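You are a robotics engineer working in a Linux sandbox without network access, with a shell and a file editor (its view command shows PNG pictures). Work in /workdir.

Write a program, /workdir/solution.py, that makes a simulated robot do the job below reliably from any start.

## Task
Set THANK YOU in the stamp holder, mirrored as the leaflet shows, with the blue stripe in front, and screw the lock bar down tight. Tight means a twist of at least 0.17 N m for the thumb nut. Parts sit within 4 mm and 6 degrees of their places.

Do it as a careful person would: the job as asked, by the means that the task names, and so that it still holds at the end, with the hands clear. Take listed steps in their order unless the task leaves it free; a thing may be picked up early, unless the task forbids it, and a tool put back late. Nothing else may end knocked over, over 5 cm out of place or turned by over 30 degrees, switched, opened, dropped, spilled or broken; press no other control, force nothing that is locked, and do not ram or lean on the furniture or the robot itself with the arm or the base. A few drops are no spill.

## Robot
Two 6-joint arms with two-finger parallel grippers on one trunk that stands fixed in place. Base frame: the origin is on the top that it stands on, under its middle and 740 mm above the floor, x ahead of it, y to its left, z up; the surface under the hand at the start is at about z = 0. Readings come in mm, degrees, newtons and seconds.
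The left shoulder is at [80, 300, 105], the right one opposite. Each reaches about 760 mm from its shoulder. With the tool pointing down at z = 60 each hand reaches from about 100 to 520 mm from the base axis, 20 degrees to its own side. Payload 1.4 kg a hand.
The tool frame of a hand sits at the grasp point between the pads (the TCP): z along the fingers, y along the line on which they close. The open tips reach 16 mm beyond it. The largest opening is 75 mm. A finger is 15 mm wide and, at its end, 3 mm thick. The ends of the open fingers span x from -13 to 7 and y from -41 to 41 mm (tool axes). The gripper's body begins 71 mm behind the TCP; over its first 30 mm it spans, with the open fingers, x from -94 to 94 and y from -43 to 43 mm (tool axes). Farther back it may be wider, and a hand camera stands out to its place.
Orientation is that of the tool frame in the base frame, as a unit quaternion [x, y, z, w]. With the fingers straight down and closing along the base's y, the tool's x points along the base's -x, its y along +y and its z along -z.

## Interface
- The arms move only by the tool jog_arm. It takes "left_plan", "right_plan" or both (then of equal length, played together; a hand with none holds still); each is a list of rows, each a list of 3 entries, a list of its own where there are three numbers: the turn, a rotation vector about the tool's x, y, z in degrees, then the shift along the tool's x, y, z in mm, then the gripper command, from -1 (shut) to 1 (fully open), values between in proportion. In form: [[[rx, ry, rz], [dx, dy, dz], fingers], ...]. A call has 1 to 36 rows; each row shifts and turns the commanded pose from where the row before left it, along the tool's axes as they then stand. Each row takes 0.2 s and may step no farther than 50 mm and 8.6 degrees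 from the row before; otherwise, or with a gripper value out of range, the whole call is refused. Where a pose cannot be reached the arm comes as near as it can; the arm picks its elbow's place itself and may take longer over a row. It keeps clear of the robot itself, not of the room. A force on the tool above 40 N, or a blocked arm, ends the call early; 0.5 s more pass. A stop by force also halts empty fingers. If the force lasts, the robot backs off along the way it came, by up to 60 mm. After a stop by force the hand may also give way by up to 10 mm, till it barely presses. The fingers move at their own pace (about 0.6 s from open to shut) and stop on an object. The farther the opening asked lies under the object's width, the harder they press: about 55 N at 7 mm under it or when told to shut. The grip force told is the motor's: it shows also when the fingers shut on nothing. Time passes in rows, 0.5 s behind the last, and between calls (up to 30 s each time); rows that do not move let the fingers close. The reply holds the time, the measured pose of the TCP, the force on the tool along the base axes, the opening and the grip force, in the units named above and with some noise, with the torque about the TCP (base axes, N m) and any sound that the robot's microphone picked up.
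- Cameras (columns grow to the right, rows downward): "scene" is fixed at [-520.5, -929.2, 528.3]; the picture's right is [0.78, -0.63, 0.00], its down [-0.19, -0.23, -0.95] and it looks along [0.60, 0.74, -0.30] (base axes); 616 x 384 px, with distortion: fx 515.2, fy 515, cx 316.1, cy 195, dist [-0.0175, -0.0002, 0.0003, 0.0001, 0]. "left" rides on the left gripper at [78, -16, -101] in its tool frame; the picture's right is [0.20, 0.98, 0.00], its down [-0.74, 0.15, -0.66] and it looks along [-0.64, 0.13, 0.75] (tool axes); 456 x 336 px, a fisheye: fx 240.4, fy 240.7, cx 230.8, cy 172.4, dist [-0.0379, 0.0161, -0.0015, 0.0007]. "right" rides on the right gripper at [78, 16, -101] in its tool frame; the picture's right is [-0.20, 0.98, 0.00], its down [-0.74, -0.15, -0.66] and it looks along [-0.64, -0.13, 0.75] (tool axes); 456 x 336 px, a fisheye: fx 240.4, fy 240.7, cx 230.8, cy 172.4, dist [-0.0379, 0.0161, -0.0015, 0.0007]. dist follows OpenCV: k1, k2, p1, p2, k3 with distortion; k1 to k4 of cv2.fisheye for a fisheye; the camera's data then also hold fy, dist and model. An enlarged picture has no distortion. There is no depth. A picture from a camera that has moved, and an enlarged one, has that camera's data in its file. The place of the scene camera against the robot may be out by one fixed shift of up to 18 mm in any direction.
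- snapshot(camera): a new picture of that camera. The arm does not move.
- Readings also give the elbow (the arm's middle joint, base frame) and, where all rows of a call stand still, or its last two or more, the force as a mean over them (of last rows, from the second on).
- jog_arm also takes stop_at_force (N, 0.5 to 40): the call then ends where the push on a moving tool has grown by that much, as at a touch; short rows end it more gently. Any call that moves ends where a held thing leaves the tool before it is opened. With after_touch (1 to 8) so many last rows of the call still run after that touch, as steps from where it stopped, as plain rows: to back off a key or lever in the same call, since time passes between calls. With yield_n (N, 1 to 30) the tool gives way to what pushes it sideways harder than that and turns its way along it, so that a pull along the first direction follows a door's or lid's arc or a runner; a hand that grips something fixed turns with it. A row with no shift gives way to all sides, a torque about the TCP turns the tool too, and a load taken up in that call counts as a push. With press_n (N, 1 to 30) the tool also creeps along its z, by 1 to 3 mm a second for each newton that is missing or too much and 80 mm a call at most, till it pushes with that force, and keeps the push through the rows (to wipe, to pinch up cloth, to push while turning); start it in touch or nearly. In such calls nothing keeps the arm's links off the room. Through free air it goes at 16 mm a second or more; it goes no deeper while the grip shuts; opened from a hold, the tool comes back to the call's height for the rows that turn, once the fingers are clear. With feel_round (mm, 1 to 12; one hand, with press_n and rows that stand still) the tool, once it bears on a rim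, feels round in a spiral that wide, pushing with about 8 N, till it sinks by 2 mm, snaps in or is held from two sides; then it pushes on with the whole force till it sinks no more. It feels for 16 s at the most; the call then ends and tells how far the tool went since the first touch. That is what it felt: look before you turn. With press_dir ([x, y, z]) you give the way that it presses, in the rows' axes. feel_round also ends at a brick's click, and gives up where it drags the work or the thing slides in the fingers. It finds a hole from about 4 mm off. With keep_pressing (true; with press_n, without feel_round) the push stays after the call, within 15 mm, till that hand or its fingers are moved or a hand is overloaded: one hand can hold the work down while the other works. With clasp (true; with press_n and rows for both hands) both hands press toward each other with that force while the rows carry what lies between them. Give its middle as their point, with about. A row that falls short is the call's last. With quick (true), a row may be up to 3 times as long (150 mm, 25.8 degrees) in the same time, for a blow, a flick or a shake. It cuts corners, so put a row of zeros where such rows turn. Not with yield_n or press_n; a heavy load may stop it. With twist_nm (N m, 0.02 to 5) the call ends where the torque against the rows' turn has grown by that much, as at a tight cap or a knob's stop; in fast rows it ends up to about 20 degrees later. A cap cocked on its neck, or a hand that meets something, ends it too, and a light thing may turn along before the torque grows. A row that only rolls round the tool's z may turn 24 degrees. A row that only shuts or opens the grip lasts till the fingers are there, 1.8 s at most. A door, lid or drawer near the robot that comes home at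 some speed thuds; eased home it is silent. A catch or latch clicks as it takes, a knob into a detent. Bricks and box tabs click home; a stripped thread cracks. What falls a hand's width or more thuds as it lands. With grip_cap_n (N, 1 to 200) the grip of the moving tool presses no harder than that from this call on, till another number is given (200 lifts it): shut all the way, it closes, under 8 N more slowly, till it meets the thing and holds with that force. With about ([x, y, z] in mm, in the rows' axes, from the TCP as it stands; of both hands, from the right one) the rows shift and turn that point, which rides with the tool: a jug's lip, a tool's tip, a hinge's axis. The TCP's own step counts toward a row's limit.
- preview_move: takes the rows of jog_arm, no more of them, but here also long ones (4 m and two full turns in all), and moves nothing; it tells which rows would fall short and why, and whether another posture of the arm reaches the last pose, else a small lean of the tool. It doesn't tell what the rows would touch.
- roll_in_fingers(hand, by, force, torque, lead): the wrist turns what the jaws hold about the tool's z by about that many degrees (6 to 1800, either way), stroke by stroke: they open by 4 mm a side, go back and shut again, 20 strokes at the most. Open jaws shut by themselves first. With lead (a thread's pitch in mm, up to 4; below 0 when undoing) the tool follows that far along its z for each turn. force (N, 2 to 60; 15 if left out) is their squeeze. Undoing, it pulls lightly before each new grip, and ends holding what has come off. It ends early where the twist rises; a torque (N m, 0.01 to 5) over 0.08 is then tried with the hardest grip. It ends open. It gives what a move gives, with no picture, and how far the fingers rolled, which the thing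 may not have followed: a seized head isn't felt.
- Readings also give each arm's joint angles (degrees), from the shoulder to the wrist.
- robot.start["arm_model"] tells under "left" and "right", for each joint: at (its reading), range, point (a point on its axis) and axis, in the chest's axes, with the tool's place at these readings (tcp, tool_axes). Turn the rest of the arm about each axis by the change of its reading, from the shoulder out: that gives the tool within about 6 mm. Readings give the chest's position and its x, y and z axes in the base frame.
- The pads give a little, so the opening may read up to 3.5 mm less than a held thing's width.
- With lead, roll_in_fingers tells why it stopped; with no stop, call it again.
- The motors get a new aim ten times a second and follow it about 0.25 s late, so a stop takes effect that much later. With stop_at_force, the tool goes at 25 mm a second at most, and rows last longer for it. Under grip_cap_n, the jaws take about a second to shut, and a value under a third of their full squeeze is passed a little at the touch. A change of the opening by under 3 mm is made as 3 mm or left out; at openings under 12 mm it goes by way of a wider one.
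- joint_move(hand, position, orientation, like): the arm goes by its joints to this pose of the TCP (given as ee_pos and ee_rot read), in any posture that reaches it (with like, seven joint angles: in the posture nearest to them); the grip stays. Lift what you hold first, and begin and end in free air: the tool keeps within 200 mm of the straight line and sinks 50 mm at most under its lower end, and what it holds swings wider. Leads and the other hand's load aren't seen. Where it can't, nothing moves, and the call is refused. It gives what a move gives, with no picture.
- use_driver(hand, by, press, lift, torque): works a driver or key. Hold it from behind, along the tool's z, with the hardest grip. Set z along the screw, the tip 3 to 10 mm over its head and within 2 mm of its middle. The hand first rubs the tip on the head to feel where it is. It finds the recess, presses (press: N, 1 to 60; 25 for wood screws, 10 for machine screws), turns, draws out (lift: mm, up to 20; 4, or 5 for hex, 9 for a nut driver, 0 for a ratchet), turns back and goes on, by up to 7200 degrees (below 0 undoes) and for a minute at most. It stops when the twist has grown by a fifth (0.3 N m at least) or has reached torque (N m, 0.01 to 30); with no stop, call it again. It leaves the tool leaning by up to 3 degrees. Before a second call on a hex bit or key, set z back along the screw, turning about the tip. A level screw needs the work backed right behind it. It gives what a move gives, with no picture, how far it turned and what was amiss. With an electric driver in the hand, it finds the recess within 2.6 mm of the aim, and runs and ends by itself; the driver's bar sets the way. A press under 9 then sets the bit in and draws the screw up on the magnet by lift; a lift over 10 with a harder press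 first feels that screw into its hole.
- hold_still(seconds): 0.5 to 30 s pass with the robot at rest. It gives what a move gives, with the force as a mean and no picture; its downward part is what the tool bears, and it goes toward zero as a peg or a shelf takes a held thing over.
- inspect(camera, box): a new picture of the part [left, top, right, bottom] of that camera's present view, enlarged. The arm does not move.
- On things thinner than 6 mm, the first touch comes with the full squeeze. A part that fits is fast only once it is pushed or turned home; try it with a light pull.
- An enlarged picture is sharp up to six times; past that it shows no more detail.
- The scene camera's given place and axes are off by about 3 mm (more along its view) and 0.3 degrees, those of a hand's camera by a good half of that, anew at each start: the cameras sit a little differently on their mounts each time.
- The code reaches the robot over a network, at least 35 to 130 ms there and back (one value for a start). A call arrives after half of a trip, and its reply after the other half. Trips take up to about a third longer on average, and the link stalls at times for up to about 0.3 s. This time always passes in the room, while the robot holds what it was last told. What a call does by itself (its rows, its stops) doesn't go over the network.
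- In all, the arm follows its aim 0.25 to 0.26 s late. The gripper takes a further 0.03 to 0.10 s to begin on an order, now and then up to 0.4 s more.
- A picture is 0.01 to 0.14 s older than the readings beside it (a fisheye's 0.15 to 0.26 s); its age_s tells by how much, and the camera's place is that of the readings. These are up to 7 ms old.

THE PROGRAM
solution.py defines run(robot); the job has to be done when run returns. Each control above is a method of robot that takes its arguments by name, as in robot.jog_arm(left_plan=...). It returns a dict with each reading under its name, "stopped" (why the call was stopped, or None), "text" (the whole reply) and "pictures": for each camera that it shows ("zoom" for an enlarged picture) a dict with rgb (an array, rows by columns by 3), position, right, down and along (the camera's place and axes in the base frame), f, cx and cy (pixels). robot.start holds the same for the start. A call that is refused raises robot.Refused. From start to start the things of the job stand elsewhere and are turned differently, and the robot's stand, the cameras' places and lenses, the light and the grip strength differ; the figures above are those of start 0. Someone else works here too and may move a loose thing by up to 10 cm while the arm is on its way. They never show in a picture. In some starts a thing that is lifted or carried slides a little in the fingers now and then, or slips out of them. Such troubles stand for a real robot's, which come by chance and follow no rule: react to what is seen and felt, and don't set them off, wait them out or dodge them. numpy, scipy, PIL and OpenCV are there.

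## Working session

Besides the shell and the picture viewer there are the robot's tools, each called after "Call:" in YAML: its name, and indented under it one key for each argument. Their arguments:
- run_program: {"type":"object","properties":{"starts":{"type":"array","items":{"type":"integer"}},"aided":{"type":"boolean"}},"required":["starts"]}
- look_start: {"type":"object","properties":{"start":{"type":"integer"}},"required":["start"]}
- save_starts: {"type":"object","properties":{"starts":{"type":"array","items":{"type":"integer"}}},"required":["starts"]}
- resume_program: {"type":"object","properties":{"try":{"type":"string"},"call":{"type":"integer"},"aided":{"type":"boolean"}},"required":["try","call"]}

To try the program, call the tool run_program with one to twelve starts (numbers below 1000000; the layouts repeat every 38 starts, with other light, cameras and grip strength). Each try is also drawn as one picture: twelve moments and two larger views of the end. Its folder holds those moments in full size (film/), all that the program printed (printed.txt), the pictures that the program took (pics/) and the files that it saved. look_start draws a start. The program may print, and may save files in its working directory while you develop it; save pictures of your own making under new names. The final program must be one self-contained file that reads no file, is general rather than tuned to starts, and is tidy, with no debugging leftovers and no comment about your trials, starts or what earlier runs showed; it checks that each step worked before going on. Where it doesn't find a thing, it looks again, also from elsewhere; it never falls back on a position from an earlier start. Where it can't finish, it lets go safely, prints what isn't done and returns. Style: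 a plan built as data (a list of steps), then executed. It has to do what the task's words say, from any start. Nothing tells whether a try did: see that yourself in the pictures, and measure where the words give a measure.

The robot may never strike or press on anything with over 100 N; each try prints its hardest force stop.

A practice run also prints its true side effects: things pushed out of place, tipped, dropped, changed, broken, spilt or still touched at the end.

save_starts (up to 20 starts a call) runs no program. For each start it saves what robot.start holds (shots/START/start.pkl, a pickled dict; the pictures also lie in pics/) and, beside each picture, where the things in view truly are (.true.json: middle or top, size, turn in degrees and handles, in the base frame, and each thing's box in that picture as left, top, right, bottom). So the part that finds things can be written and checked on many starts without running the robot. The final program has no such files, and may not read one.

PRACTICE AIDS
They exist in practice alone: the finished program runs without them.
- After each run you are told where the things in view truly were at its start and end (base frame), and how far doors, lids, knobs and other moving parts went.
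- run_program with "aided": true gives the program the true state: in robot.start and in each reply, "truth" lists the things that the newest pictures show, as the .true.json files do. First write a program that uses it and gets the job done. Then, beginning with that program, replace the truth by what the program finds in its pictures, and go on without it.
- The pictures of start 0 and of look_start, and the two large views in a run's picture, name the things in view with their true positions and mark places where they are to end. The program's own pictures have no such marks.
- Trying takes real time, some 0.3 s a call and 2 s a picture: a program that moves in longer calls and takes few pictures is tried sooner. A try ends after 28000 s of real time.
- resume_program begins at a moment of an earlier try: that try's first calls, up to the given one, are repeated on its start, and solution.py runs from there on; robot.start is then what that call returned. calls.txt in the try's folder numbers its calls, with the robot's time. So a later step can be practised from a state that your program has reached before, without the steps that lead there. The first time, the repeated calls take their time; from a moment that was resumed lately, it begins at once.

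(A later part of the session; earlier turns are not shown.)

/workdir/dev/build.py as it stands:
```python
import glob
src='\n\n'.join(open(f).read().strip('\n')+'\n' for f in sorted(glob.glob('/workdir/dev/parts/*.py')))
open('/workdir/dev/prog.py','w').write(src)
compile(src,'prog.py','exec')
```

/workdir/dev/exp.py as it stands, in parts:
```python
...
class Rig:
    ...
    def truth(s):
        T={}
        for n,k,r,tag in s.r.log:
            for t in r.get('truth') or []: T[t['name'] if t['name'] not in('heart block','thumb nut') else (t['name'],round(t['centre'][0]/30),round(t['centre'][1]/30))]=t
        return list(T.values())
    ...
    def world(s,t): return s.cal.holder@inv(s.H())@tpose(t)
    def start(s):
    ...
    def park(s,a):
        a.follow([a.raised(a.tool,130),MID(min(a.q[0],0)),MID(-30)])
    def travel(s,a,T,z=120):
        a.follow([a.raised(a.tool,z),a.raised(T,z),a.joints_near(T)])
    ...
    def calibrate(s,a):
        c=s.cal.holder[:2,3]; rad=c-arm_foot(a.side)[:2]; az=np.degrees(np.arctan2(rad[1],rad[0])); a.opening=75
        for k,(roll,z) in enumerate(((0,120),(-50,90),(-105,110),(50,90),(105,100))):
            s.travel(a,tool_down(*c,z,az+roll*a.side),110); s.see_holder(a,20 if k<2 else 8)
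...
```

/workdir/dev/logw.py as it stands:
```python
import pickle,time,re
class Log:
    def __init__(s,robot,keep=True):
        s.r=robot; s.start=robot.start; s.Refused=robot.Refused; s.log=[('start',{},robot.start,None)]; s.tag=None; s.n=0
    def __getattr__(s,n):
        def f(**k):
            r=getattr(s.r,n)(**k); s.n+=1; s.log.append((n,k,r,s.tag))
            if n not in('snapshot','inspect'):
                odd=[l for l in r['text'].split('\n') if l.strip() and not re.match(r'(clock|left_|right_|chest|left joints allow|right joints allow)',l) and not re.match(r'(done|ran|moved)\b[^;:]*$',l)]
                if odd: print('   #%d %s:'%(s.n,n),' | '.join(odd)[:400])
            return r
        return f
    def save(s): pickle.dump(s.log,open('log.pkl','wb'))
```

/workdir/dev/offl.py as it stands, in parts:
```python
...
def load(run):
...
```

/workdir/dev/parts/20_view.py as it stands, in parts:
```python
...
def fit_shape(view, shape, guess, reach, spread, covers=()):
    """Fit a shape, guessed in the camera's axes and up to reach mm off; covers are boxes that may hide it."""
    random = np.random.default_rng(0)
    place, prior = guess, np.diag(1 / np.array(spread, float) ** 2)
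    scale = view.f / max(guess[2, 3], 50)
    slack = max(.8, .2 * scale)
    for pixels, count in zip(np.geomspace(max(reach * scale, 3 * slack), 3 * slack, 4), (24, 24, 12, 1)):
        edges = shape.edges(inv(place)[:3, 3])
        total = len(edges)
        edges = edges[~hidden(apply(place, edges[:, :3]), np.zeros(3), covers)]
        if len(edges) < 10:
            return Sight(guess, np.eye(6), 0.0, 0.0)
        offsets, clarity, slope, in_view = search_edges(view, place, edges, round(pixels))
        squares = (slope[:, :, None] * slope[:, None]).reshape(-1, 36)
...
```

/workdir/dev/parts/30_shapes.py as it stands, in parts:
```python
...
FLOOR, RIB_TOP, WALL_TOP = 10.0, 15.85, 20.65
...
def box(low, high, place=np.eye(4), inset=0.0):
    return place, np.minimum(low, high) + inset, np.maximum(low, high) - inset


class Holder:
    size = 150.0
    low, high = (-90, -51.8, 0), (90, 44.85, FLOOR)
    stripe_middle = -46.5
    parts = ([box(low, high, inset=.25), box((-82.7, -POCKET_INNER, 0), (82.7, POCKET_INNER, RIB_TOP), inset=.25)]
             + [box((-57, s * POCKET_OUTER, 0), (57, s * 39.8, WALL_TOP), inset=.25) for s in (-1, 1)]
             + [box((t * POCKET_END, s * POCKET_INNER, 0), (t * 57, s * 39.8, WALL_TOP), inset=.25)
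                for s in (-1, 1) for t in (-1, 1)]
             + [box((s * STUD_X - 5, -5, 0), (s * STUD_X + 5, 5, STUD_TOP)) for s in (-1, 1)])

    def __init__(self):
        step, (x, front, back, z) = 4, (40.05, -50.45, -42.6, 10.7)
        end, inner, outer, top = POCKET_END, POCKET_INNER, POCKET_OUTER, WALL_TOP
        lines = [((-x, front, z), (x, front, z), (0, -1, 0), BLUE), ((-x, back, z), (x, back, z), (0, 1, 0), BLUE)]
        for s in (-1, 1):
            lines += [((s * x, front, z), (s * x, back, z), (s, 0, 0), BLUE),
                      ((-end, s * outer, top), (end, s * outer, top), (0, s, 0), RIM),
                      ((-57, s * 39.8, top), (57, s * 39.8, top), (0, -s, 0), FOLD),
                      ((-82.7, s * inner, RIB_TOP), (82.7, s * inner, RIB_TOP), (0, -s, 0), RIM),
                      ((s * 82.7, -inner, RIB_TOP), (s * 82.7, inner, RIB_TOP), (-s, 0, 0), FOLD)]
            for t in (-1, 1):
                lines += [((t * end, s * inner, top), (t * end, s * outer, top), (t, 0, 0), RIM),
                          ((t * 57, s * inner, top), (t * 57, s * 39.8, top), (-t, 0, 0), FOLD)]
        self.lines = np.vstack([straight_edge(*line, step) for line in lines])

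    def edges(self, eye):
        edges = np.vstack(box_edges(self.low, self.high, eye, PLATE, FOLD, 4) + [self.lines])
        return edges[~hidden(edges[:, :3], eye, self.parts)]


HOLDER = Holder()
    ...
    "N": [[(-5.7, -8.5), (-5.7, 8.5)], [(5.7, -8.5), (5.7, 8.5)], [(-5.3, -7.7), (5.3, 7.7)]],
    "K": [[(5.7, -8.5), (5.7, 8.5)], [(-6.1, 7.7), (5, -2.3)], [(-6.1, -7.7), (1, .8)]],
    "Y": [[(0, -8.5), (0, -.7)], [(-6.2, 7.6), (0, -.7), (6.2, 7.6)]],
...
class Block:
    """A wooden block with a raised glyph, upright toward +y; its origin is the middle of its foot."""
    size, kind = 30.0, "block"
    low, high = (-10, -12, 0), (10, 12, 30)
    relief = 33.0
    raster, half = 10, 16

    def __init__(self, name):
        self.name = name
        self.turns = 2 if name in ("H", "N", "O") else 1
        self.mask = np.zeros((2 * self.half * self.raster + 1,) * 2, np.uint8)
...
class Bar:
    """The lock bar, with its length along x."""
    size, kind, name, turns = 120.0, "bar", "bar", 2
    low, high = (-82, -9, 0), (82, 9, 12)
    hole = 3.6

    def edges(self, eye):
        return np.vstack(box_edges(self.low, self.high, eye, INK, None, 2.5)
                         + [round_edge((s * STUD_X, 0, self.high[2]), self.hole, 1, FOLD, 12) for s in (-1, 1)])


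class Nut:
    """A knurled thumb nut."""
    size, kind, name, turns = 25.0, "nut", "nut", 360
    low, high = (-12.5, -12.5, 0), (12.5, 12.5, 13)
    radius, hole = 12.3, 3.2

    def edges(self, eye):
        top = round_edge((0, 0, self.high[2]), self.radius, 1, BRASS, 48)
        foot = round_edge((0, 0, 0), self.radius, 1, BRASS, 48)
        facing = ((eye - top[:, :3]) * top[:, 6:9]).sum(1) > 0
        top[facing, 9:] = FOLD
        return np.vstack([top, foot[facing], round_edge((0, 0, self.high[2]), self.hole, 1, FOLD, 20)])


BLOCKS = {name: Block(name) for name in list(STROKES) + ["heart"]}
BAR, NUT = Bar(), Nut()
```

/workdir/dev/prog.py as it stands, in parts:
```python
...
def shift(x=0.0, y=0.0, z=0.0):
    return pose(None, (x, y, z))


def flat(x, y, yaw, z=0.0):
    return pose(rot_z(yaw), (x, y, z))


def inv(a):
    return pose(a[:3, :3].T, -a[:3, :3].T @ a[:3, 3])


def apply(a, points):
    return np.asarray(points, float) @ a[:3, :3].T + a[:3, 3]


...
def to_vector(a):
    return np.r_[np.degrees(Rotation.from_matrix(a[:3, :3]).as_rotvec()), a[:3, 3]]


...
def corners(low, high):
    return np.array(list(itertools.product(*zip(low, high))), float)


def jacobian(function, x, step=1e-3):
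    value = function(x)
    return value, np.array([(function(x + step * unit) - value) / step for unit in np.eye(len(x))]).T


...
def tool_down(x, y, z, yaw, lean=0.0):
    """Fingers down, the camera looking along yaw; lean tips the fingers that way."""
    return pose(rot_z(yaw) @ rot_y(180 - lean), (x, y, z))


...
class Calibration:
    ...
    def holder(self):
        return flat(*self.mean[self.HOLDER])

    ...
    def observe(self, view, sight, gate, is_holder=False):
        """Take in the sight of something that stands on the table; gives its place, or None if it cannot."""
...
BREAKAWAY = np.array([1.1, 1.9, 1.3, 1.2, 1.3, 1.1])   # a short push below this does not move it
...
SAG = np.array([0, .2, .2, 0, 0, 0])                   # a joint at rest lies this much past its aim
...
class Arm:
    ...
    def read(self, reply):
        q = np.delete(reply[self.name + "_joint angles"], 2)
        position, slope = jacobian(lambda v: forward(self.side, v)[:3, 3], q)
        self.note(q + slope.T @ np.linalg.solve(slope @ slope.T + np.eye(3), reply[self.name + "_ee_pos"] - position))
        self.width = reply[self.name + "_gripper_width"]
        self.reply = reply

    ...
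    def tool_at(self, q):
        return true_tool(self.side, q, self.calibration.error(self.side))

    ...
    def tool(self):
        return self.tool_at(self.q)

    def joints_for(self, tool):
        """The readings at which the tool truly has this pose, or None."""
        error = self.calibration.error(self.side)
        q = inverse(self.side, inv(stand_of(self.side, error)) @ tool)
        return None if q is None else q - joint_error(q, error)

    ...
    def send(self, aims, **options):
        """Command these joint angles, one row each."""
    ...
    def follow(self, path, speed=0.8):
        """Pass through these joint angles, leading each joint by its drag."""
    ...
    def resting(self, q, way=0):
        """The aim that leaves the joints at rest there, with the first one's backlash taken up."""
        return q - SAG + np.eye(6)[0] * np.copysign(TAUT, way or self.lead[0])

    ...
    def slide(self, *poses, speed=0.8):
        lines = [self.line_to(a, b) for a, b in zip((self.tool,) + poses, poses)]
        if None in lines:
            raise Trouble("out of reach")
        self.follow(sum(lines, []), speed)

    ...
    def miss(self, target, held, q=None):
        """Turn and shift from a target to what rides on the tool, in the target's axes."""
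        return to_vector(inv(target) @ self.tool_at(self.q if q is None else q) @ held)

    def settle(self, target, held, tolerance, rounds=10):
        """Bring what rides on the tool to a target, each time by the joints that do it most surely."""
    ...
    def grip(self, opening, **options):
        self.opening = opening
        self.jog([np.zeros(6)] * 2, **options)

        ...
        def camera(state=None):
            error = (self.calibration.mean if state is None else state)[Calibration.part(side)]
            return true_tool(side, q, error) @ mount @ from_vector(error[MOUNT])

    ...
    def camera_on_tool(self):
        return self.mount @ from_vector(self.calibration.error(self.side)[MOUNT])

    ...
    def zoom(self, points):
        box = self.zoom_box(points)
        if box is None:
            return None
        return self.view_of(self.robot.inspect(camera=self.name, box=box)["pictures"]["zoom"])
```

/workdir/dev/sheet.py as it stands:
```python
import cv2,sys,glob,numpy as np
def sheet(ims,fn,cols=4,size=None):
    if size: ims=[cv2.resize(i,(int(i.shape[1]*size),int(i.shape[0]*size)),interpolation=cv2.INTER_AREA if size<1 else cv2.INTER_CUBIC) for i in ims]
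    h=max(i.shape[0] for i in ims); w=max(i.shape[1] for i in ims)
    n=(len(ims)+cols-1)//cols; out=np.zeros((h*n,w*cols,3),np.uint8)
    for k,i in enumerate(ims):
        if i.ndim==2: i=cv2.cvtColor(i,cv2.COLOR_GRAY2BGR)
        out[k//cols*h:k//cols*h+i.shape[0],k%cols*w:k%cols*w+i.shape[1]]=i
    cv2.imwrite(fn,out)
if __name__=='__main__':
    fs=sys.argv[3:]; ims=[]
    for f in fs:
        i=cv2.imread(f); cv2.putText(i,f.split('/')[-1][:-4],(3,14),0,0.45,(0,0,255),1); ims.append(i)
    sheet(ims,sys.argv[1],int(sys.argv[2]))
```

View /tmp/a.png

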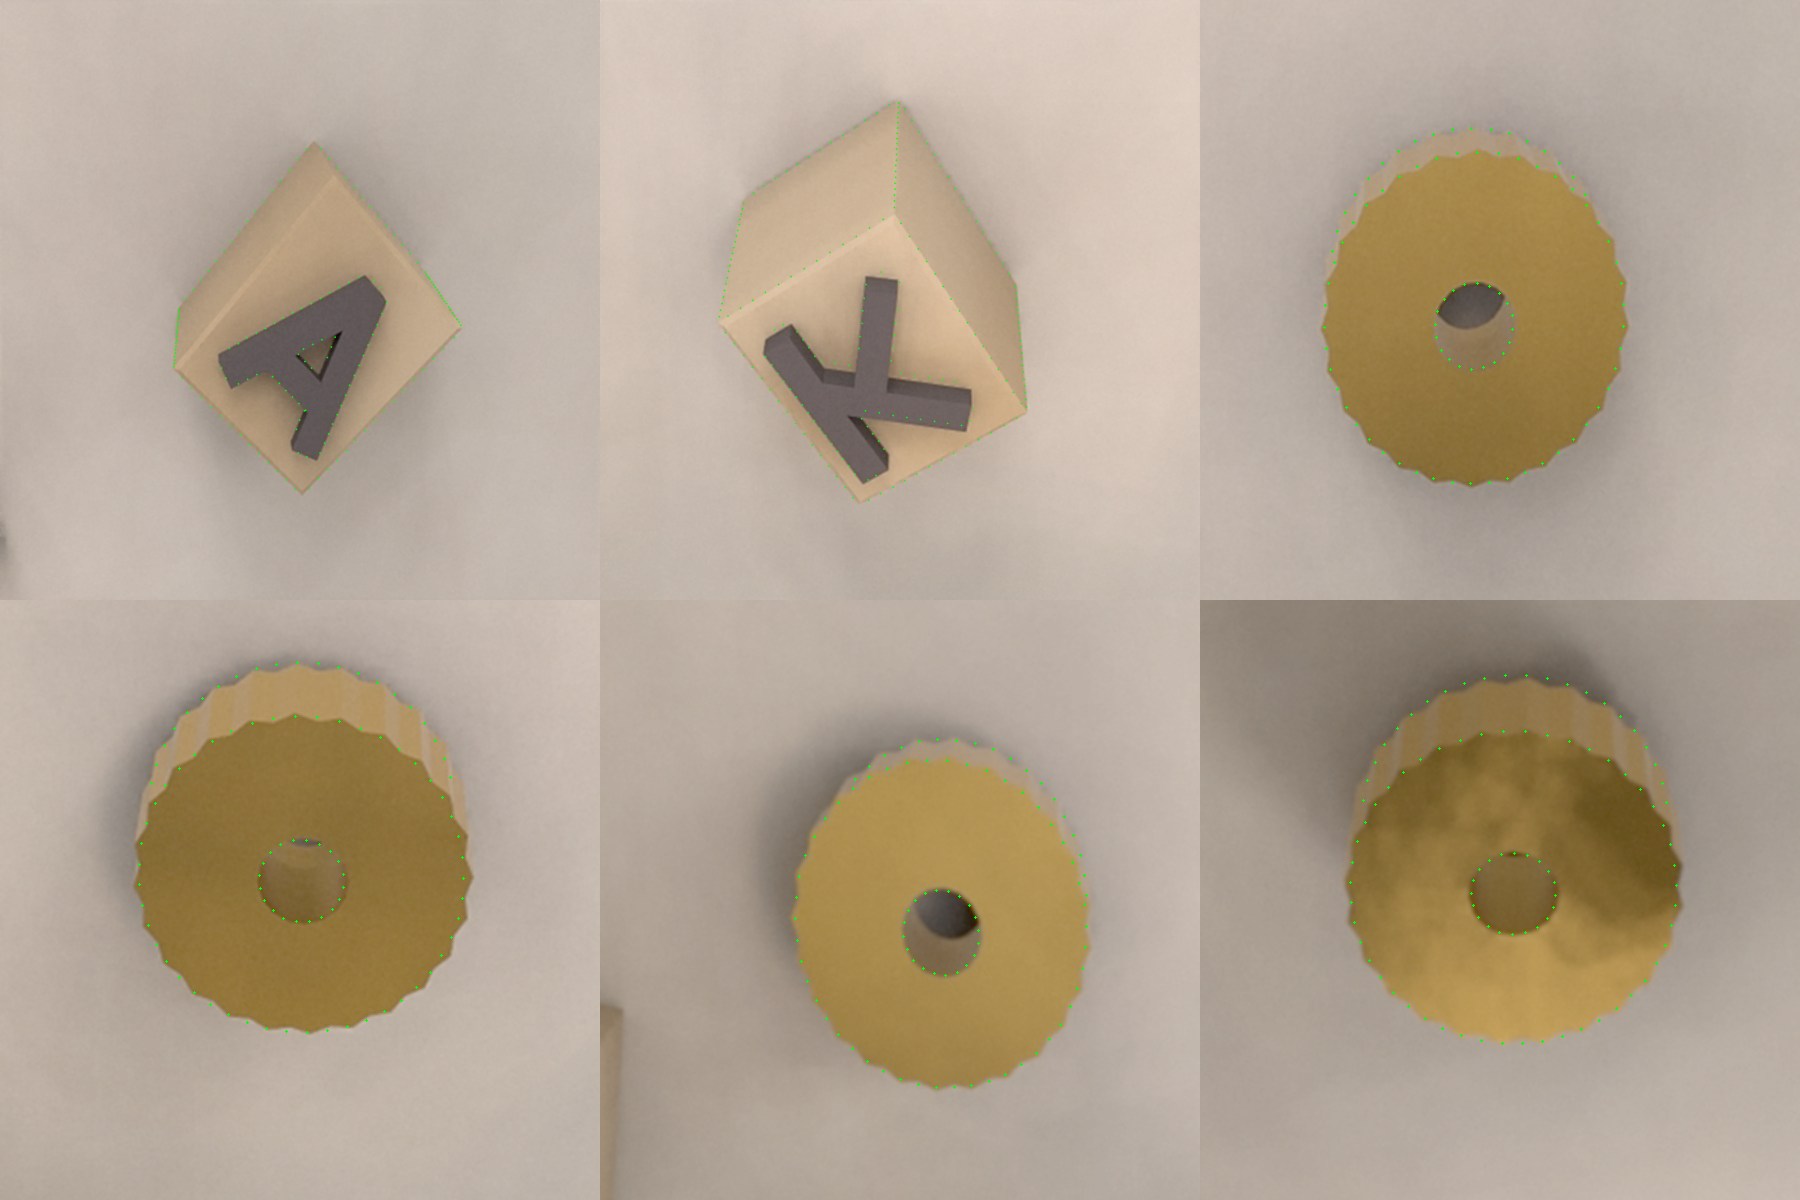

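View /tmp/b.png

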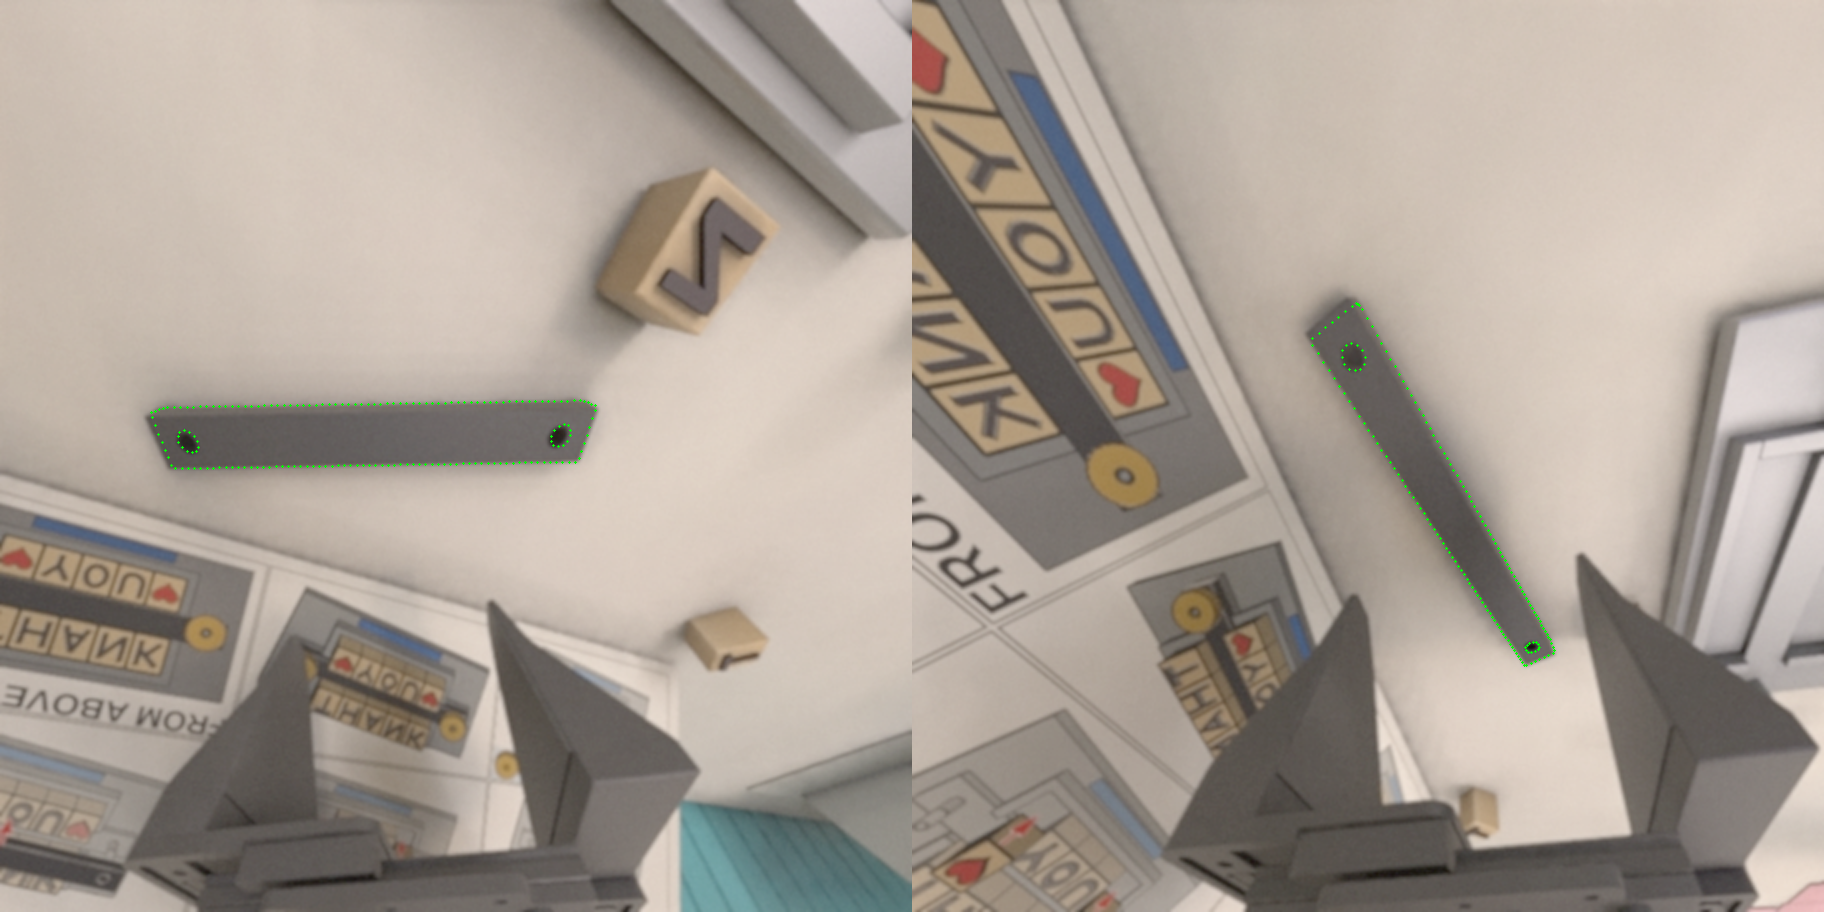

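```bash
cd /workdir/dev; python - <<'E'
s=open('/workdir/dev/parts/30_shapes.py').read()
s=s.replace("[(-6.1, 7.7), (5, -2.3)], [(-6.1, -7.7), (1, .8)]","[(-6.1, 7.7), (4.8, -1.9)], [(-6.1, -7.7), (1.2, 1.2)]")
s=s.replace("    size = 150.0\n","    size, rough = 150.0, .2\n")
s=s.replace('size, kind = 30.0, "block"','size, rough, kind = 30.0, .2, "block"')
s=s.replace('size, kind, name, turns = 120.0, "bar", "bar", 2','size, rough, kind, name, turns = 120.0, .2, "bar", "bar", 2')
s=s.replace('size, kind, name, turns = 25.0, "nut", "nut", 360','size, rough, kind, name, turns = 25.0, .4, "nut", "nut", 360')
s=s.replace("radius, hole = 12.3, 3.2","radius, hole = 12.2, 3.2")
open('/workdir/dev/parts/30_shapes.py','w').write(s)
s=open('/workdir/dev/parts/20_view.py').read()
s=s.replace("slack = max(.8, .2 * scale)","slack = max(.8, shape.rough * scale)")
open('/workdir/dev/parts/20_view.py','w').write(s)
E
python build.py
cat >> exp.py <<'E'
def shape_of(t):
    n=t['name']
    return BAR if 'bar' in n else NUT if 'nut' in n else BLOCKS['heart'] if 'heart' in n else BLOCKS[n.split()[1].upper()]
def bounds(sh,place,m): return apply(place,corners(np.array(sh.low)-m,np.array(sh.high)+m))
def look(R,a,sh,g,reach=6,m=14,covers=(),obs=True):
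    v=a.zoom(bounds(sh,g,m)); C=inv(v.camera())
    si=fit_shape(v,sh,C@g,reach,[2,2,4,5,5,5],[(C@p,l,h) for p,l,h in covers])
    d=to_vector(inv(g)@v.camera()@si.pose)
    p=R.cal.observe(v,si,7) if obs and si.score>.35 else None
    print(' look',sh.name,'%.2f %.2f %.1f'%(si.score,si.shown,si.surprise),d)
    return p if obs else v.camera()@si.pose
def in_hand(R,a,sh,held,covers=(),reach=4):
    v=a.zoom(bounds(sh,a.tool@held,6)); C=inv(v.camera())
    si=fit_shape(v,sh,inv(a.camera_on_tool)@held,reach,[3,3,3,3,3,3],[(C@p,l,h) for p,l,h in covers])
    h=a.camera_on_tool@si.pose
    print(' hand',sh.name,'%.2f %.2f'%(si.score,si.shown),to_vector(inv(held)@h),'w',a.width)
    return h if si.score>.3 else held
E
cat > ../solution.py <<'E'
import sys; sys.path.insert(0,'/workdir/dev')
from exp import *
def run(robot):
    R=Rig(robot)
    try: go(R)
    finally: R.r.save()
def j2_for(a,held,H,z):
    q=a.q.copy()
    for _ in range(3):
        v,sl=jacobian(lambda q:(a.tool_at(q)@held)[2:3,3],q); q[1]+=(z-v[0])/sl[0,1]
    return q
def go(R):
    R.start()
    for a in R.arms: R.calibrate(a); R.park(a)
    placed=[]; last=None
    for k,name in enumerate('THANK'):
        t=[t for t in R.truth() if t['name']=='letter %s block'%name.lower()][0]; sh=BLOCKS[name]; g=R.world(t)
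        opts=[]
        for a in R.arms:
            for turn in(0,180):
                for sym in range(sh.turns):
                    for lean in(0,10,20,-10):
                        G=tool_down(0,0,33,turn,lean); gg=g@flat(0,0,180*sym); goal=R.cal.holder@shift(40.5-20.25*k,21.5,FLOOR)
                        room=min(a.room(shift(z=dz)@p@G) for p in(gg,goal) for dz in(0,40))
                        opts.append((min(room,8)-abs(lean)*.1,a,G,gg))
        sc,a,G,g=max(opts,key=lambda o:o[0]); print(name,a.name,sc)
        if sc<0: break
        if last not in(None,a): R.park(last)
        last=a; a.opening=50
        R.travel(a,shift(z=35)@g@G,110)
        g=look(R,a,sh,g,10)
        a.slide(shift(z=22)@g@G); n=R.r.n
        ok=a.settle(shift(z=22)@g@G,np.eye(4),np.array([2,2,2,1.5,1.5,3])); print(' settle',ok,R.r.n-n,a.miss(shift(z=22)@g@G,np.eye(4)))
        g=look(R,a,sh,g,4)
        a.slide(g@G,speed=.25); print(' down',a.miss(g@G,np.eye(4)))
        held=inv(a.tool)@g; a.grip(0); print(' grip',a.width,a.reply[a.name+'_grasp_force'],a.miss(g@G,np.eye(4)))
        a.slide(shift(z=40)@g@G); held=in_hand(R,a,sh,held); print(' held vs plan',to_vector(G@held))
        slot=lambda:R.cal.holder@shift(40.5-20.25*k-.5,21.5,FLOOR)
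        R.travel(a,shift(z=42)@slot()@inv(held),110)
        cov=lambda:[box(b.low,(10,12,33),R.cal.holder@p) for b,p in placed]
        def see():
            v=a.zoom(apply(R.cal.holder,corners((-100,-60,0),(100,55,20)))); C=inv(v.camera())
            si=fit_shape(v,HOLDER,C@R.cal.holder,4,[2,2,2,6,6,6],[(C@p,l,h) for p,l,h in cov()+[box(sh.low,(10,12,33),a.tool@held)]])
            d=to_vector(inv(R.cal.holder)@v.camera()@si.pose); R.cal.observe(v,si,6,True); print(' see %.2f %.2f %.1f'%(si.score,si.shown,si.surprise),d)
        see(); held=in_hand(R,a,sh,held,cov())
        a.slide(shift(z=14)@slot()@shift(-3,0)@inv(held),speed=.3); print(' hover',a.miss(slot(),held))
        see(); held=in_hand(R,a,sh,held,cov())
        # pose from which J2 alone passes through the entry
        qe=a.joints_for(shift(z=8.5)@slot()@inv(held)); qe[1]-=.9
        tgt=a.tool_at(qe)@held; n=R.r.n
        ok=a.settle(tgt,held,np.array([1,1,1,.6,.35,2])); print(' settle',ok,R.r.n-n,a.miss(tgt,held))
        see(); print(' after see',a.miss(tgt,held))
        q=j2_for(a,held,None,FLOOR-3); q0=a.q.copy()
        a.send([a.resting(q0)+np.eye(6)[1]*u for u in np.linspace(1,q[1]-q0[1]+1.2,6)]); print(' in',a.miss(slot(),held),a.lead,a.reply[a.name+'_force'])
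        see(); held=in_hand(R,a,sh,held,cov()); print(' in2',a.miss(slot(),held))
        a.send([a.resting(a.q)]); a.grip(36); 
        a.slide(shift(z=45)@a.tool,speed=.3); see()
        p=look(R,a,sh,slot(),4,8,cov(),False); print(' placed',to_vector(inv(slot())@p))
        placed.append((sh,inv(R.cal.holder)@p))
    R.park(last)
E
```

```text
(no output)
```

Call:
run_program:
  starts: [21]
  aided: true

```text
start 21: the program crashed; ended at 289 s after 207 calls; force stops 0; side effects: none; picture: runs/021_start21/film.png
truly, at the start (base frame, mm): stamp holder middle [286.0, -40.0, 21.0], turned -90.0 degrees; letter t block middle [431.0, 91.0, 17.0], turned -140.0 degrees; letter h block middle [171.0, -64.0, 17.0], turned -17.0 degrees; letter a block middle [324.0, 99.0, 17.0], turned 23.0 degrees; letter n block middle [360.0, -9.0, 17.0], turned 179.0 degrees; letter k block middle [55.0, 154.0, 17.0], turned -73.0 degrees; heart block middle [173.0, -137.0, 17.0], turned 44.0 degrees; letter y block middle [102.0, -41.0, 17.0], turned -139.0 degrees; letter o block middle [177.0, 80.0, 17.0], turned 22.0 degrees; letter u block middle [184.0, -201.0, 17.0], turned -99.0 degrees; heart block middle [178.0, 8.0, 17.0], turned 0.0 degrees; lock bar middle [429.0, -76.0, 6.0], turned -70.0 degrees; thumb nut middle [248.0, 102.0, 7.0], turned 164.0 degrees; thumb nut middle [127.0, -126.0, 7.0], turned -83.0 degrees; lantern post middle [385.0, -433.0, 80.0], turned 90.0 degrees; letter e block middle [275.0, -295.0, 17.0], turned -87.0 degrees
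truly, at the end (base frame, mm): stamp holder middle [287.0, -40.0, 21.0], turned -90.0 degrees; letter t block middle [311.0, -80.0, 29.0], turned -90.0 degrees; letter h block middle [313.0, -60.0, 31.0], turned -90.0 degrees; letter a block middle [311.0, -40.0, 29.0], turned -90.0 degrees; letter n block middle [309.0, -13.0, 25.0], turned 1.0 degrees; letter k block middle [55.0, 154.0, 17.0], turned -73.0 degrees; heart block middle [173.0, -137.0, 17.0], turned 44.0 degrees; letter y block middle [102.0, -41.0, 17.0], turned -139.0 degrees; letter o block middle [177.0, 80.0, 17.0], turned 22.0 degrees; letter u block middle [184.0, -201.0, 17.0], turned -99.0 degrees; heart block middle [178.0, 8.0, 17.0], turned 0.0 degrees; lock bar middle [429.0, -76.0, 6.0], turned -70.0 degrees; thumb nut middle [248.0, 102.0, 7.0], turned 164.0 degrees; thumb nut middle [127.0, -126.0, 7.0], turned -83.0 degrees; doily panel middle [235.0, -461.0, 59.0], turned 0.0 degrees; doily panel middle [235.0, -499.0, 59.0], turned 0.0 degrees
truly, parts that move: pink mailer right lid wing turns from 90 (shut) to 0 (open) degrees: 0 at the start, 0 to 0 on the way, 0 at the end; pink mailer right back ear turns from 90 (shut) to 0 (open) degrees: 0 at the start, 0 to 0 on the way, 0 at the end
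 [-0.62 -0.05  0.84 -1.87  1.76 -5.74]
 settle True 3 [ 0.73 -0.73 -0.55 -0.98 -0.5   0.16]
 look N 0.56 1.00 3.4 [-0.57 -0.02  0.16 -1.29 -0.01 -3.81]
 down [-0.29 -0.52  0.6  -2.21  2.4  -6.07]
 grip 22.8 54.2 [-0.3  -0.53  0.6  -2.21  2.4  -6.18]
 hand N 0.58 0.69 [ 0.11  0.17 -0.9  -0.65 -1.82 -2.67] w 22.8
 held vs plan [ 0.41 -0.35 -0.3   1.94  0.81 -8.72]
 see 0.46 0.62 1.3 [ 0.15  0.02  0.01 -0.06  0.82  0.8 ]
 hand N 0.51 0.69 [-0.08  0.02  0.17  0.18 -0.01  0.41] w 22.8
 hover [ 0.05 -1.17 -0.28  3.9  -4.54 29.81]
 see 0.45 0.65 1.5 [ 0.14 -0.01 -0.14  0.57 -0.47  0.19]
 hand N 0.57 0.60 [-0.93 -3.95  0.55  2.66 -0.85  1.53] w 22.8
 settle False 10 [ 0.53 -1.4  -0.51  6.54 -5.32 18.32]
 see 0.47 0.64 1.2 [ 0.21 -0.16 -0.02  0.28 -0.29  0.11]
 after see [ 0.65 -1.49 -0.55  6.78 -5.64 18.3 ]
 in [ 0.48 -1.11 -0.41  2.7  -4.06 29.58] [-0.3   5.21  1.66 -0.7   0.29  0.07] [-2.4, 1.6, 14.8]
 see 0.46 0.64 3.0 [ 0.05  0.2  -0.01 -1.19  0.19 -1.2 ]
 hand N 0.56 0.57 [-0.4  -7.77  0.25  3.6  -0.05  1.68] w 22.8
 in2 [-0.09 -8.91 -0.23  5.49 -4.91 30.39]
 see 0.41 0.62 1.8 [-0.06 -0.12  0.06 -0.19  0.29  1.11]
 look N 0.06 0.53 0.0 [ 0.18 -0.03  0.84  1.51 -1.73 -0.08]
 placed [ 0.18 -0.03  0.84  1.51 -1.73 -0.08]
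K left 7.0
 look K 0.51 1.00 1.6 [-0.39 -0.8  -0.81  0.65 -1.02 -0.58]
   #207 jog_arm: left hand out of reach, approached as far as the arm can: row 1 (row 1: the arm would meet the robot's body; short by 8.0 mm and 1.0 degrees)
Traceback (most recent call last):
  File "solution.py", line 5, in run
    try: go(R)
         ~~^^^
  File "solution.py", line 32, in go
    a.slide(shift(z=22)@g@G); n=R.r.n
    ~~~~~~~^^^^^^^^^^^^^^^^^
  File "/workdir/dev/prog.py", line 767, in slide
    self.follow(sum(lines, []), speed)
    ~~~~~~~~~~~^^^^^^^^^^^^^^^^^^^^^^^
  File "/workdir/dev/prog.py", line 746, in follow
    self.send(aims + [aims[-1]] * 2 + [self.resting(points[-1], way[0])])
    ~~~~~~~~~^^^^^^^^^^^^^^^^^^^^^^^^^^^^^^^^^^^^^^^^^^^^^^^^^^^^^^^^^^^^
  File "/workdir/dev/prog.py", line 732, in send
    self.jog(rows[k:k + CALL_ROWS], **options)
    ~~~~~~~~^^^^^^^^^^^^^^^^^^^^^^^^^^^^^^^^^^
  File "/workdir/dev/prog.py", line 718, in jog
    raise Interrupted(self.reply["stopped"] or "out of reach")
prog.Interrupted: out of reach
```

```bash
cd /workdir/runs/021_start21; grep -v "^ see [lr]\|^holder" printed.txt | head -70
```

```text
T left 1.7353305419956087
 look T 0.60 1.00 3.0 [ 0.58 -1.66 -0.6   0.39 -1.41 -1.36]
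 settle True 1 [-0.25 -0.62 -0.22 -1.35  0.71 -1.12]
 look T 0.59 1.00 2.1 [ 0.03 -0.06 -0.84  2.29  0.66 -2.56]
 down [-0.84  0.05  0.13 -2.61  2.77 -4.94]
 grip 22.8 53.9 [-0.87  0.05  0.17 -2.77  3.07 -5.  ]
 hand T 0.63 0.63 [ 0.03  2.04  0.11 -0.4   3.58 -0.92] w 22.8
 held vs plan [-0.82  1.99  0.08 -2.08  0.23 -6.25]
 see 0.59 0.67 1.6 [ 0.17 -0.08 -0.14 -0.78 -0.39  0.46]
 hand T 0.59 0.63 [-0.03  0.41  0.09 -0.7  -0.09  0.37] w 22.8
 hover [-0.59  0.66  0.16 -4.13  0.81  7.93]
 see 0.57 0.68 1.0 [ 0.23 -0.07 -0.03 -0.04  0.12  0.52]
 hand T 0.59 0.63 [-0.25  0.09 -0.19 -0.39 -0.16  0.34] w 22.8
 settle False 11 [-2.05 -0.99  0.72  0.02  0.28  0.22]
 see 0.58 0.67 1.0 [ 0.11 -0.02 -0.07 -0.28 -0.26  0.41]
 after see [-1.89 -0.95  0.68 -0.39  0.13  0.06]
 in [-2.24 -0.43  0.69 -0.62 -0.28  4.68] [-0.32  1.79  0.44 -0.28 -0.    0.02] [0.6, 0.0, 0.2]
 see 0.57 0.69 1.6 [ 0.27 -0.03 -0.08  0.42 -0.19  0.78]
 hand T 0.58 0.63 [ 0.03 -0.04 -0.1  -0.07  0.07  0.06] w 22.8
 in2 [-2.18 -0.38  0.62 -1.35 -0.33  3.9 ]
 see 0.52 0.68 4.5 [ 0.38 -0.14 -0.19  2.06  0.82  2.98]
 look T 0.60 1.00 0.0 [-0.51 -1.98 -0.24 -2.17 -1.57  0.27]
 placed [-0.51 -1.98 -0.24 -2.17 -1.57  0.27]
H right 8.0
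 look H 0.57 1.00 2.4 [-0.41  0.93  0.38 -1.77 -1.34 -3.11]
 settle True 0 [-0.18 -0.02 -0.12  0.35  0.69  0.37]
 look H 0.55 1.00 1.8 [-0.05  0.89 -0.36  0.58 -0.3  -1.3 ]
 down [-0.03 -0.03 -0.11  0.72 -0.26 -0.43]
 grip 22.8 53.7 [-0.01 -0.02  0.    0.72 -0.25 -0.54]
 hand H 0.60 0.59 [ 0.37  1.57 -0.08  0.54  0.34 -0.41] w 22.8
 held vs plan [ 0.41  1.54 -0.19 -0.17  0.1  -0.84]
 see 0.45 0.70 1.0 [-0.27 -0.12  0.01  0.19 -0.35  0.17]
 hand H 0.53 0.60 [ 0.44 -0.15 -0.32  0.01  0.3  -0.12] w 22.8
 hover [ 0.14  0.19  0.38 -5.16 -0.95 14.43]
 see 0.45 0.62 1.0 [ 0.06 -0.2   0.    0.62  0.03  0.16]
 hand H 0.53 0.47 [-0.56 -1.    0.44  0.73 -0.36  0.27] w 22.8
 settle False 10 [-1.46 -1.16 -0.19 -0.52 -0.16  1.29]
 see 0.43 0.65 0.8 [ 0.02 -0.1  -0.1   0.34  0.37  0.14]
 after see [-1.38 -1.27 -0.09 -0.65 -0.6   1.17]
 in [-1.92 -1.76  0.12 -0.09 -2.26  6.18] [ 0.19  2.65 -0.05 -0.05  0.05  0.16] [-1.5, -1.4, 5.7]
 see 0.44 0.61 1.4 [ 0.06 -0.09  0.02  0.45 -0.22  0.31]
 hand H 0.53 0.44 [ 0.44  0.27 -0.59  0.06  0.12  0.51] w 22.8
 in2 [-1.38 -1.49 -0.54 -0.3  -2.01  6.38]
 see 0.41 0.71 1.5 [-0.28 -0.24 -0.03  0.98 -0.23  0.1 ]
 look H 0.29 0.82 0.0 [-0.21 -1.44 -8.9  -0.65 -1.62  2.42]
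 placed [-0.21 -1.44 -8.9  -0.65 -1.62  2.42]
A left 7.0
 look A 0.56 1.00 3.5 [ 0.53 -1.86  0.07  2.11  0.47 -0.84]
 settle True 8 [-0.34  0.25 -0.1  -0.06  0.6   1.06]
 look A 0.60 1.00 3.5 [-0.11  2.21  0.41 -1.    0.05 -1.35]
 down [ 0.4  -0.18  0.08  0.25 -2.4  -2.71]
 grip 22.8 54.0 [ 0.42 -0.18  0.1   0.39 -2.46 -2.76]
 hand A 0.59 0.63 [-0.19  0.49 -0.39  3.85 -0.84 -3.83] w 22.8
 held vs plan [ 0.19  0.67 -0.24  4.44  1.83 -6.45]
 see 0.56 0.70 1.0 [ 0.08 -0.02 -0.15  0.7  -0.45  0.06]
 hand A 0.52 0.62 [-0.25  1.67 -0.11 -4.15 -1.12  3.18] w 22.8
 hover [-0.15  0.74  0.07 -3.62  1.8   9.58]
 see 0.52 0.68 0.5 [ 0.03 -0.03 -0.05 -0.07  0.17  0.13]
 hand A 0.55 0.61 [ 0.76 -2.26 -0.02  2.05  0.45 -0.68] w 22.8
 settle False 10 [-0.38 -2.16 -0.53 -0.67  0.19  0.53]
 see 0.52 0.69 0.6 [ 0.15 -0.04 -0.03  0.07  0.15  0.09]
 after see [-0.3  -2.09 -0.52 -1.7  -0.22  0.3 ]
 in [-0.84 -1.4  -0.53 -1.8   0.67  1.92] [-0.24  1.4   0.62 -0.23 -0.04  0.07] [0.1, 0.5, 0.6]
 see 0.50 0.66 4.9 [ 0.5   0.28 -0.1   0.41  0.23 -2.23]
 hand A 0.49 0.61 [-1.28  1.35 -0.82 -1.29 -0.67  0.73] w 22.8
 in2 [-2.05  0.03 -1.24 -4.33 -0.25  3.14]
 see 0.50 0.65 1.3 [-0.03 -0.04 -0.04  0.44 -0.52  0.76]
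 look A 0.53 1.00 0.0 [-0.33 -2.33  0.17 -4.39 -0.32  1.72]
 placed [-0.33 -2.33  0.17 -4.39 -0.32  1.72]
N right 8.0
```

```bash
cd /workdir/runs/021_start21; cat > /workdir/dev/pics.py <<'E'
import sys,pickle,cv2; sys.path.insert(0,'/workdir/dev')
from sheet import sheet
log=pickle.load(open(sys.argv[1]+'/log.pkl','rb'))
P=[(i,list(r['pictures'].values())[0]['rgb']) for i,(n,k,r,t) in enumerate(log) if n in('inspect','snapshot')]
if len(sys.argv)==2: print([i for i,p in P]); sys.exit()
want=[]
for w in sys.argv[3:]:
    if '-' in w: a,b=map(int,w.split('-')); want+=[i for i,p in P if a<=i<=b]
    else: want.append(int(w))
ims=[]
for i in want:
    im=dict(P)[i][:,:,::-1].copy(); cv2.putText(im,str(i),(3,18),0,.6,(0,0,255),2); ims.append(im)
c=int(sys.argv[2]); sheet(ims,'/tmp/a.png',c,min(1,1500/456/c))
E
python /workdir/dev/pics.py .
```

```text
[6, 7, 8, 9, 14, 16, 18, 20, 22, 25, 28, 30, 33, 35, 40, 44, 49, 52, 53, 56, 57, 69, 71, 72, 76, 77, 82, 84, 89, 91, 92, 95, 96, 107, 109, 110, 114, 115, 119, 130, 136, 139, 140, 142, 143, 154, 156, 157, 162, 163, 166, 171, 175, 178, 179, 181, 182, 193, 195, 196, 200, 201, 206]
```

```bash
cd /workdir/runs/021_start21; python /workdir/dev/pics.py . 4 52 53 71 77 110 114 157 162 181 195 200 201
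```

```text
(no output)
```

View /tmp/a.png

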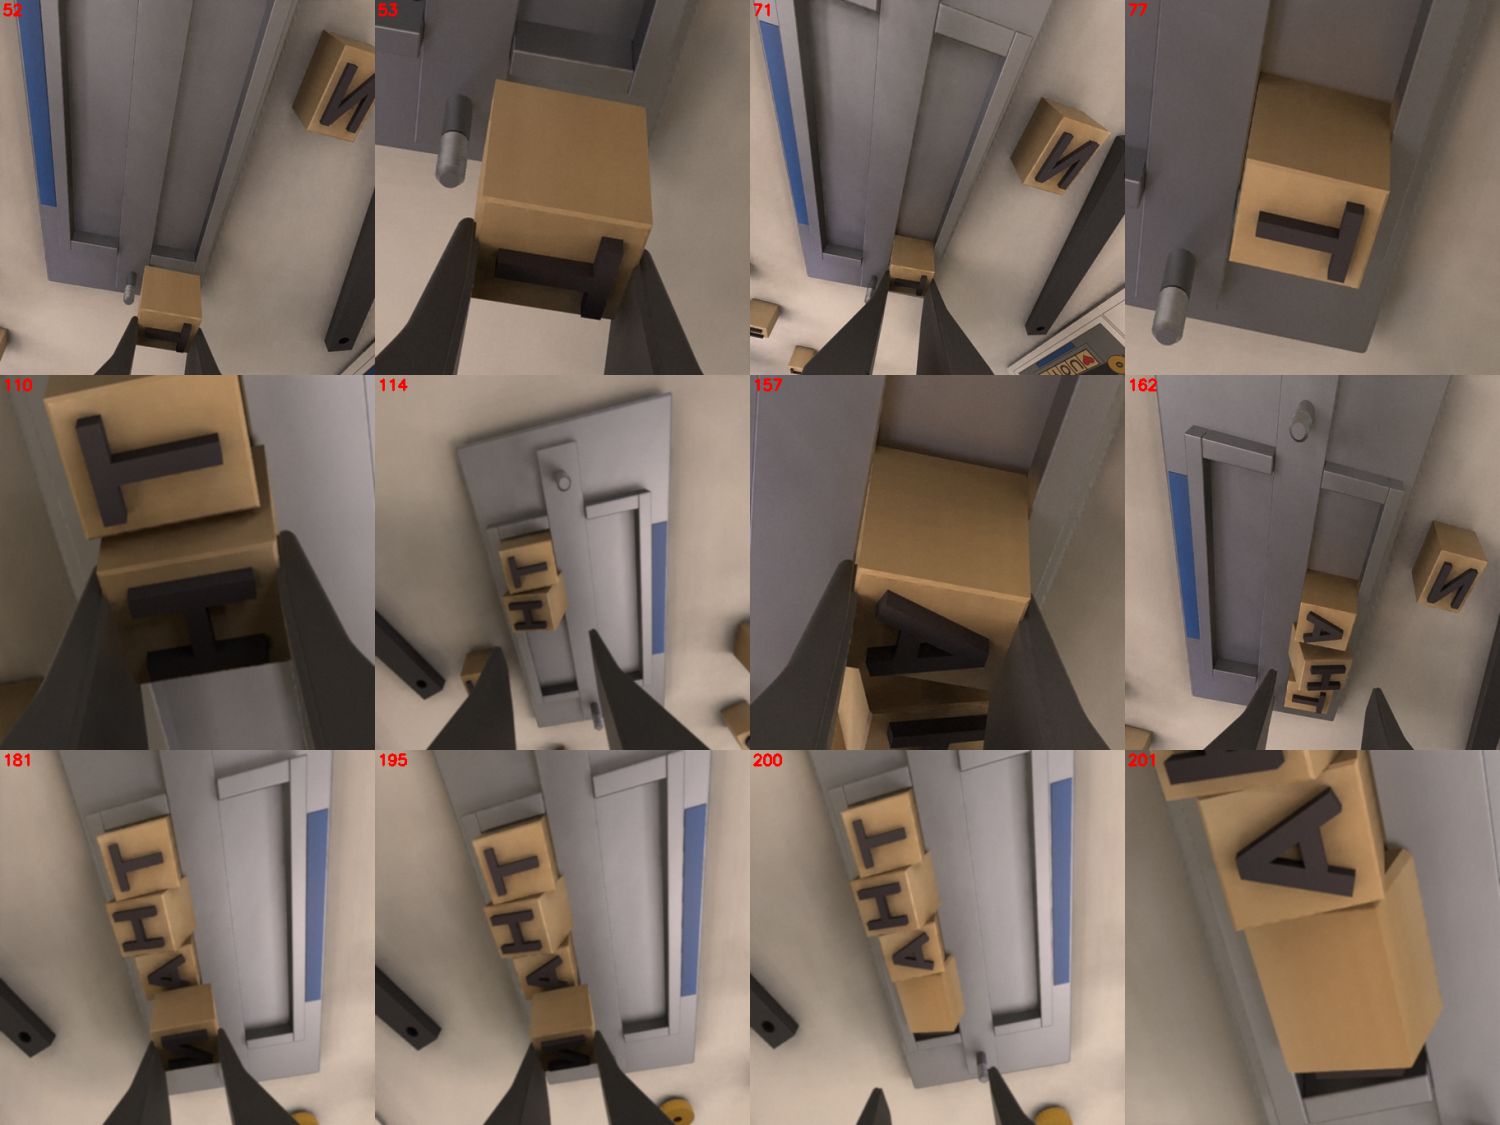

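```bash
cd /workdir
cat > solution.py <<'E'
import sys; sys.path.insert(0,'/workdir/dev')
from exp import *
def run(robot):
    R=Rig(robot); out=[]; rng=np.random.default_rng(0)
    for a in R.arms:
        a.opening=36; a.follow([np.r_[a.q[0],a.q[1]-15,a.q[2]+2,84,90,0],MID(a.q[0]),MID(-30)])
    sg=np.array([1,1,-1,1,-1,1.])
    for a,q0 in zip(R.arms,([57,32.5,66,83,89,-34],[45,10,88,77,90,30])):
        q0=np.array(q0,float); a.follow([MID(q0[0]),q0])
        for mode,(hi,lo,n,gap) in enumerate(((1.3,.7,8,1),(1.5,.7,16,1),(1.7,.9,16,0),(1.4,.8,16,0),(1.7,.8,32,0))):
            for rep in range(6):
                c=q0+rng.uniform(-.7,.7,6); before=a.q+0; rows=[c-SAG]
                for k,A in enumerate(np.linspace(hi,lo,n)):
                    rows+=[c-SAG+(-1)**(k+rep)*A*sg*BREAKAWAY]+[c-SAG]*gap
                rows+=[c-SAG]
                try: a.send(rows)
                except Interrupted as e: print('int',e)
                m=np.delete(a.reply[a.name+'_joint angles'],2)
                out.append(np.r_[a.side,mode,before-c,m-c])
        R.park(a)
    out=np.array(out); np.save('d.npy',out)
    for s in(1,-1):
        for m in range(5):
            e=out[(out[:,0]==s)&(out[:,1]==m)][:,8:]; print(s,m,e.mean(0),e.std(0))
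E
```

```text
(no output)
```

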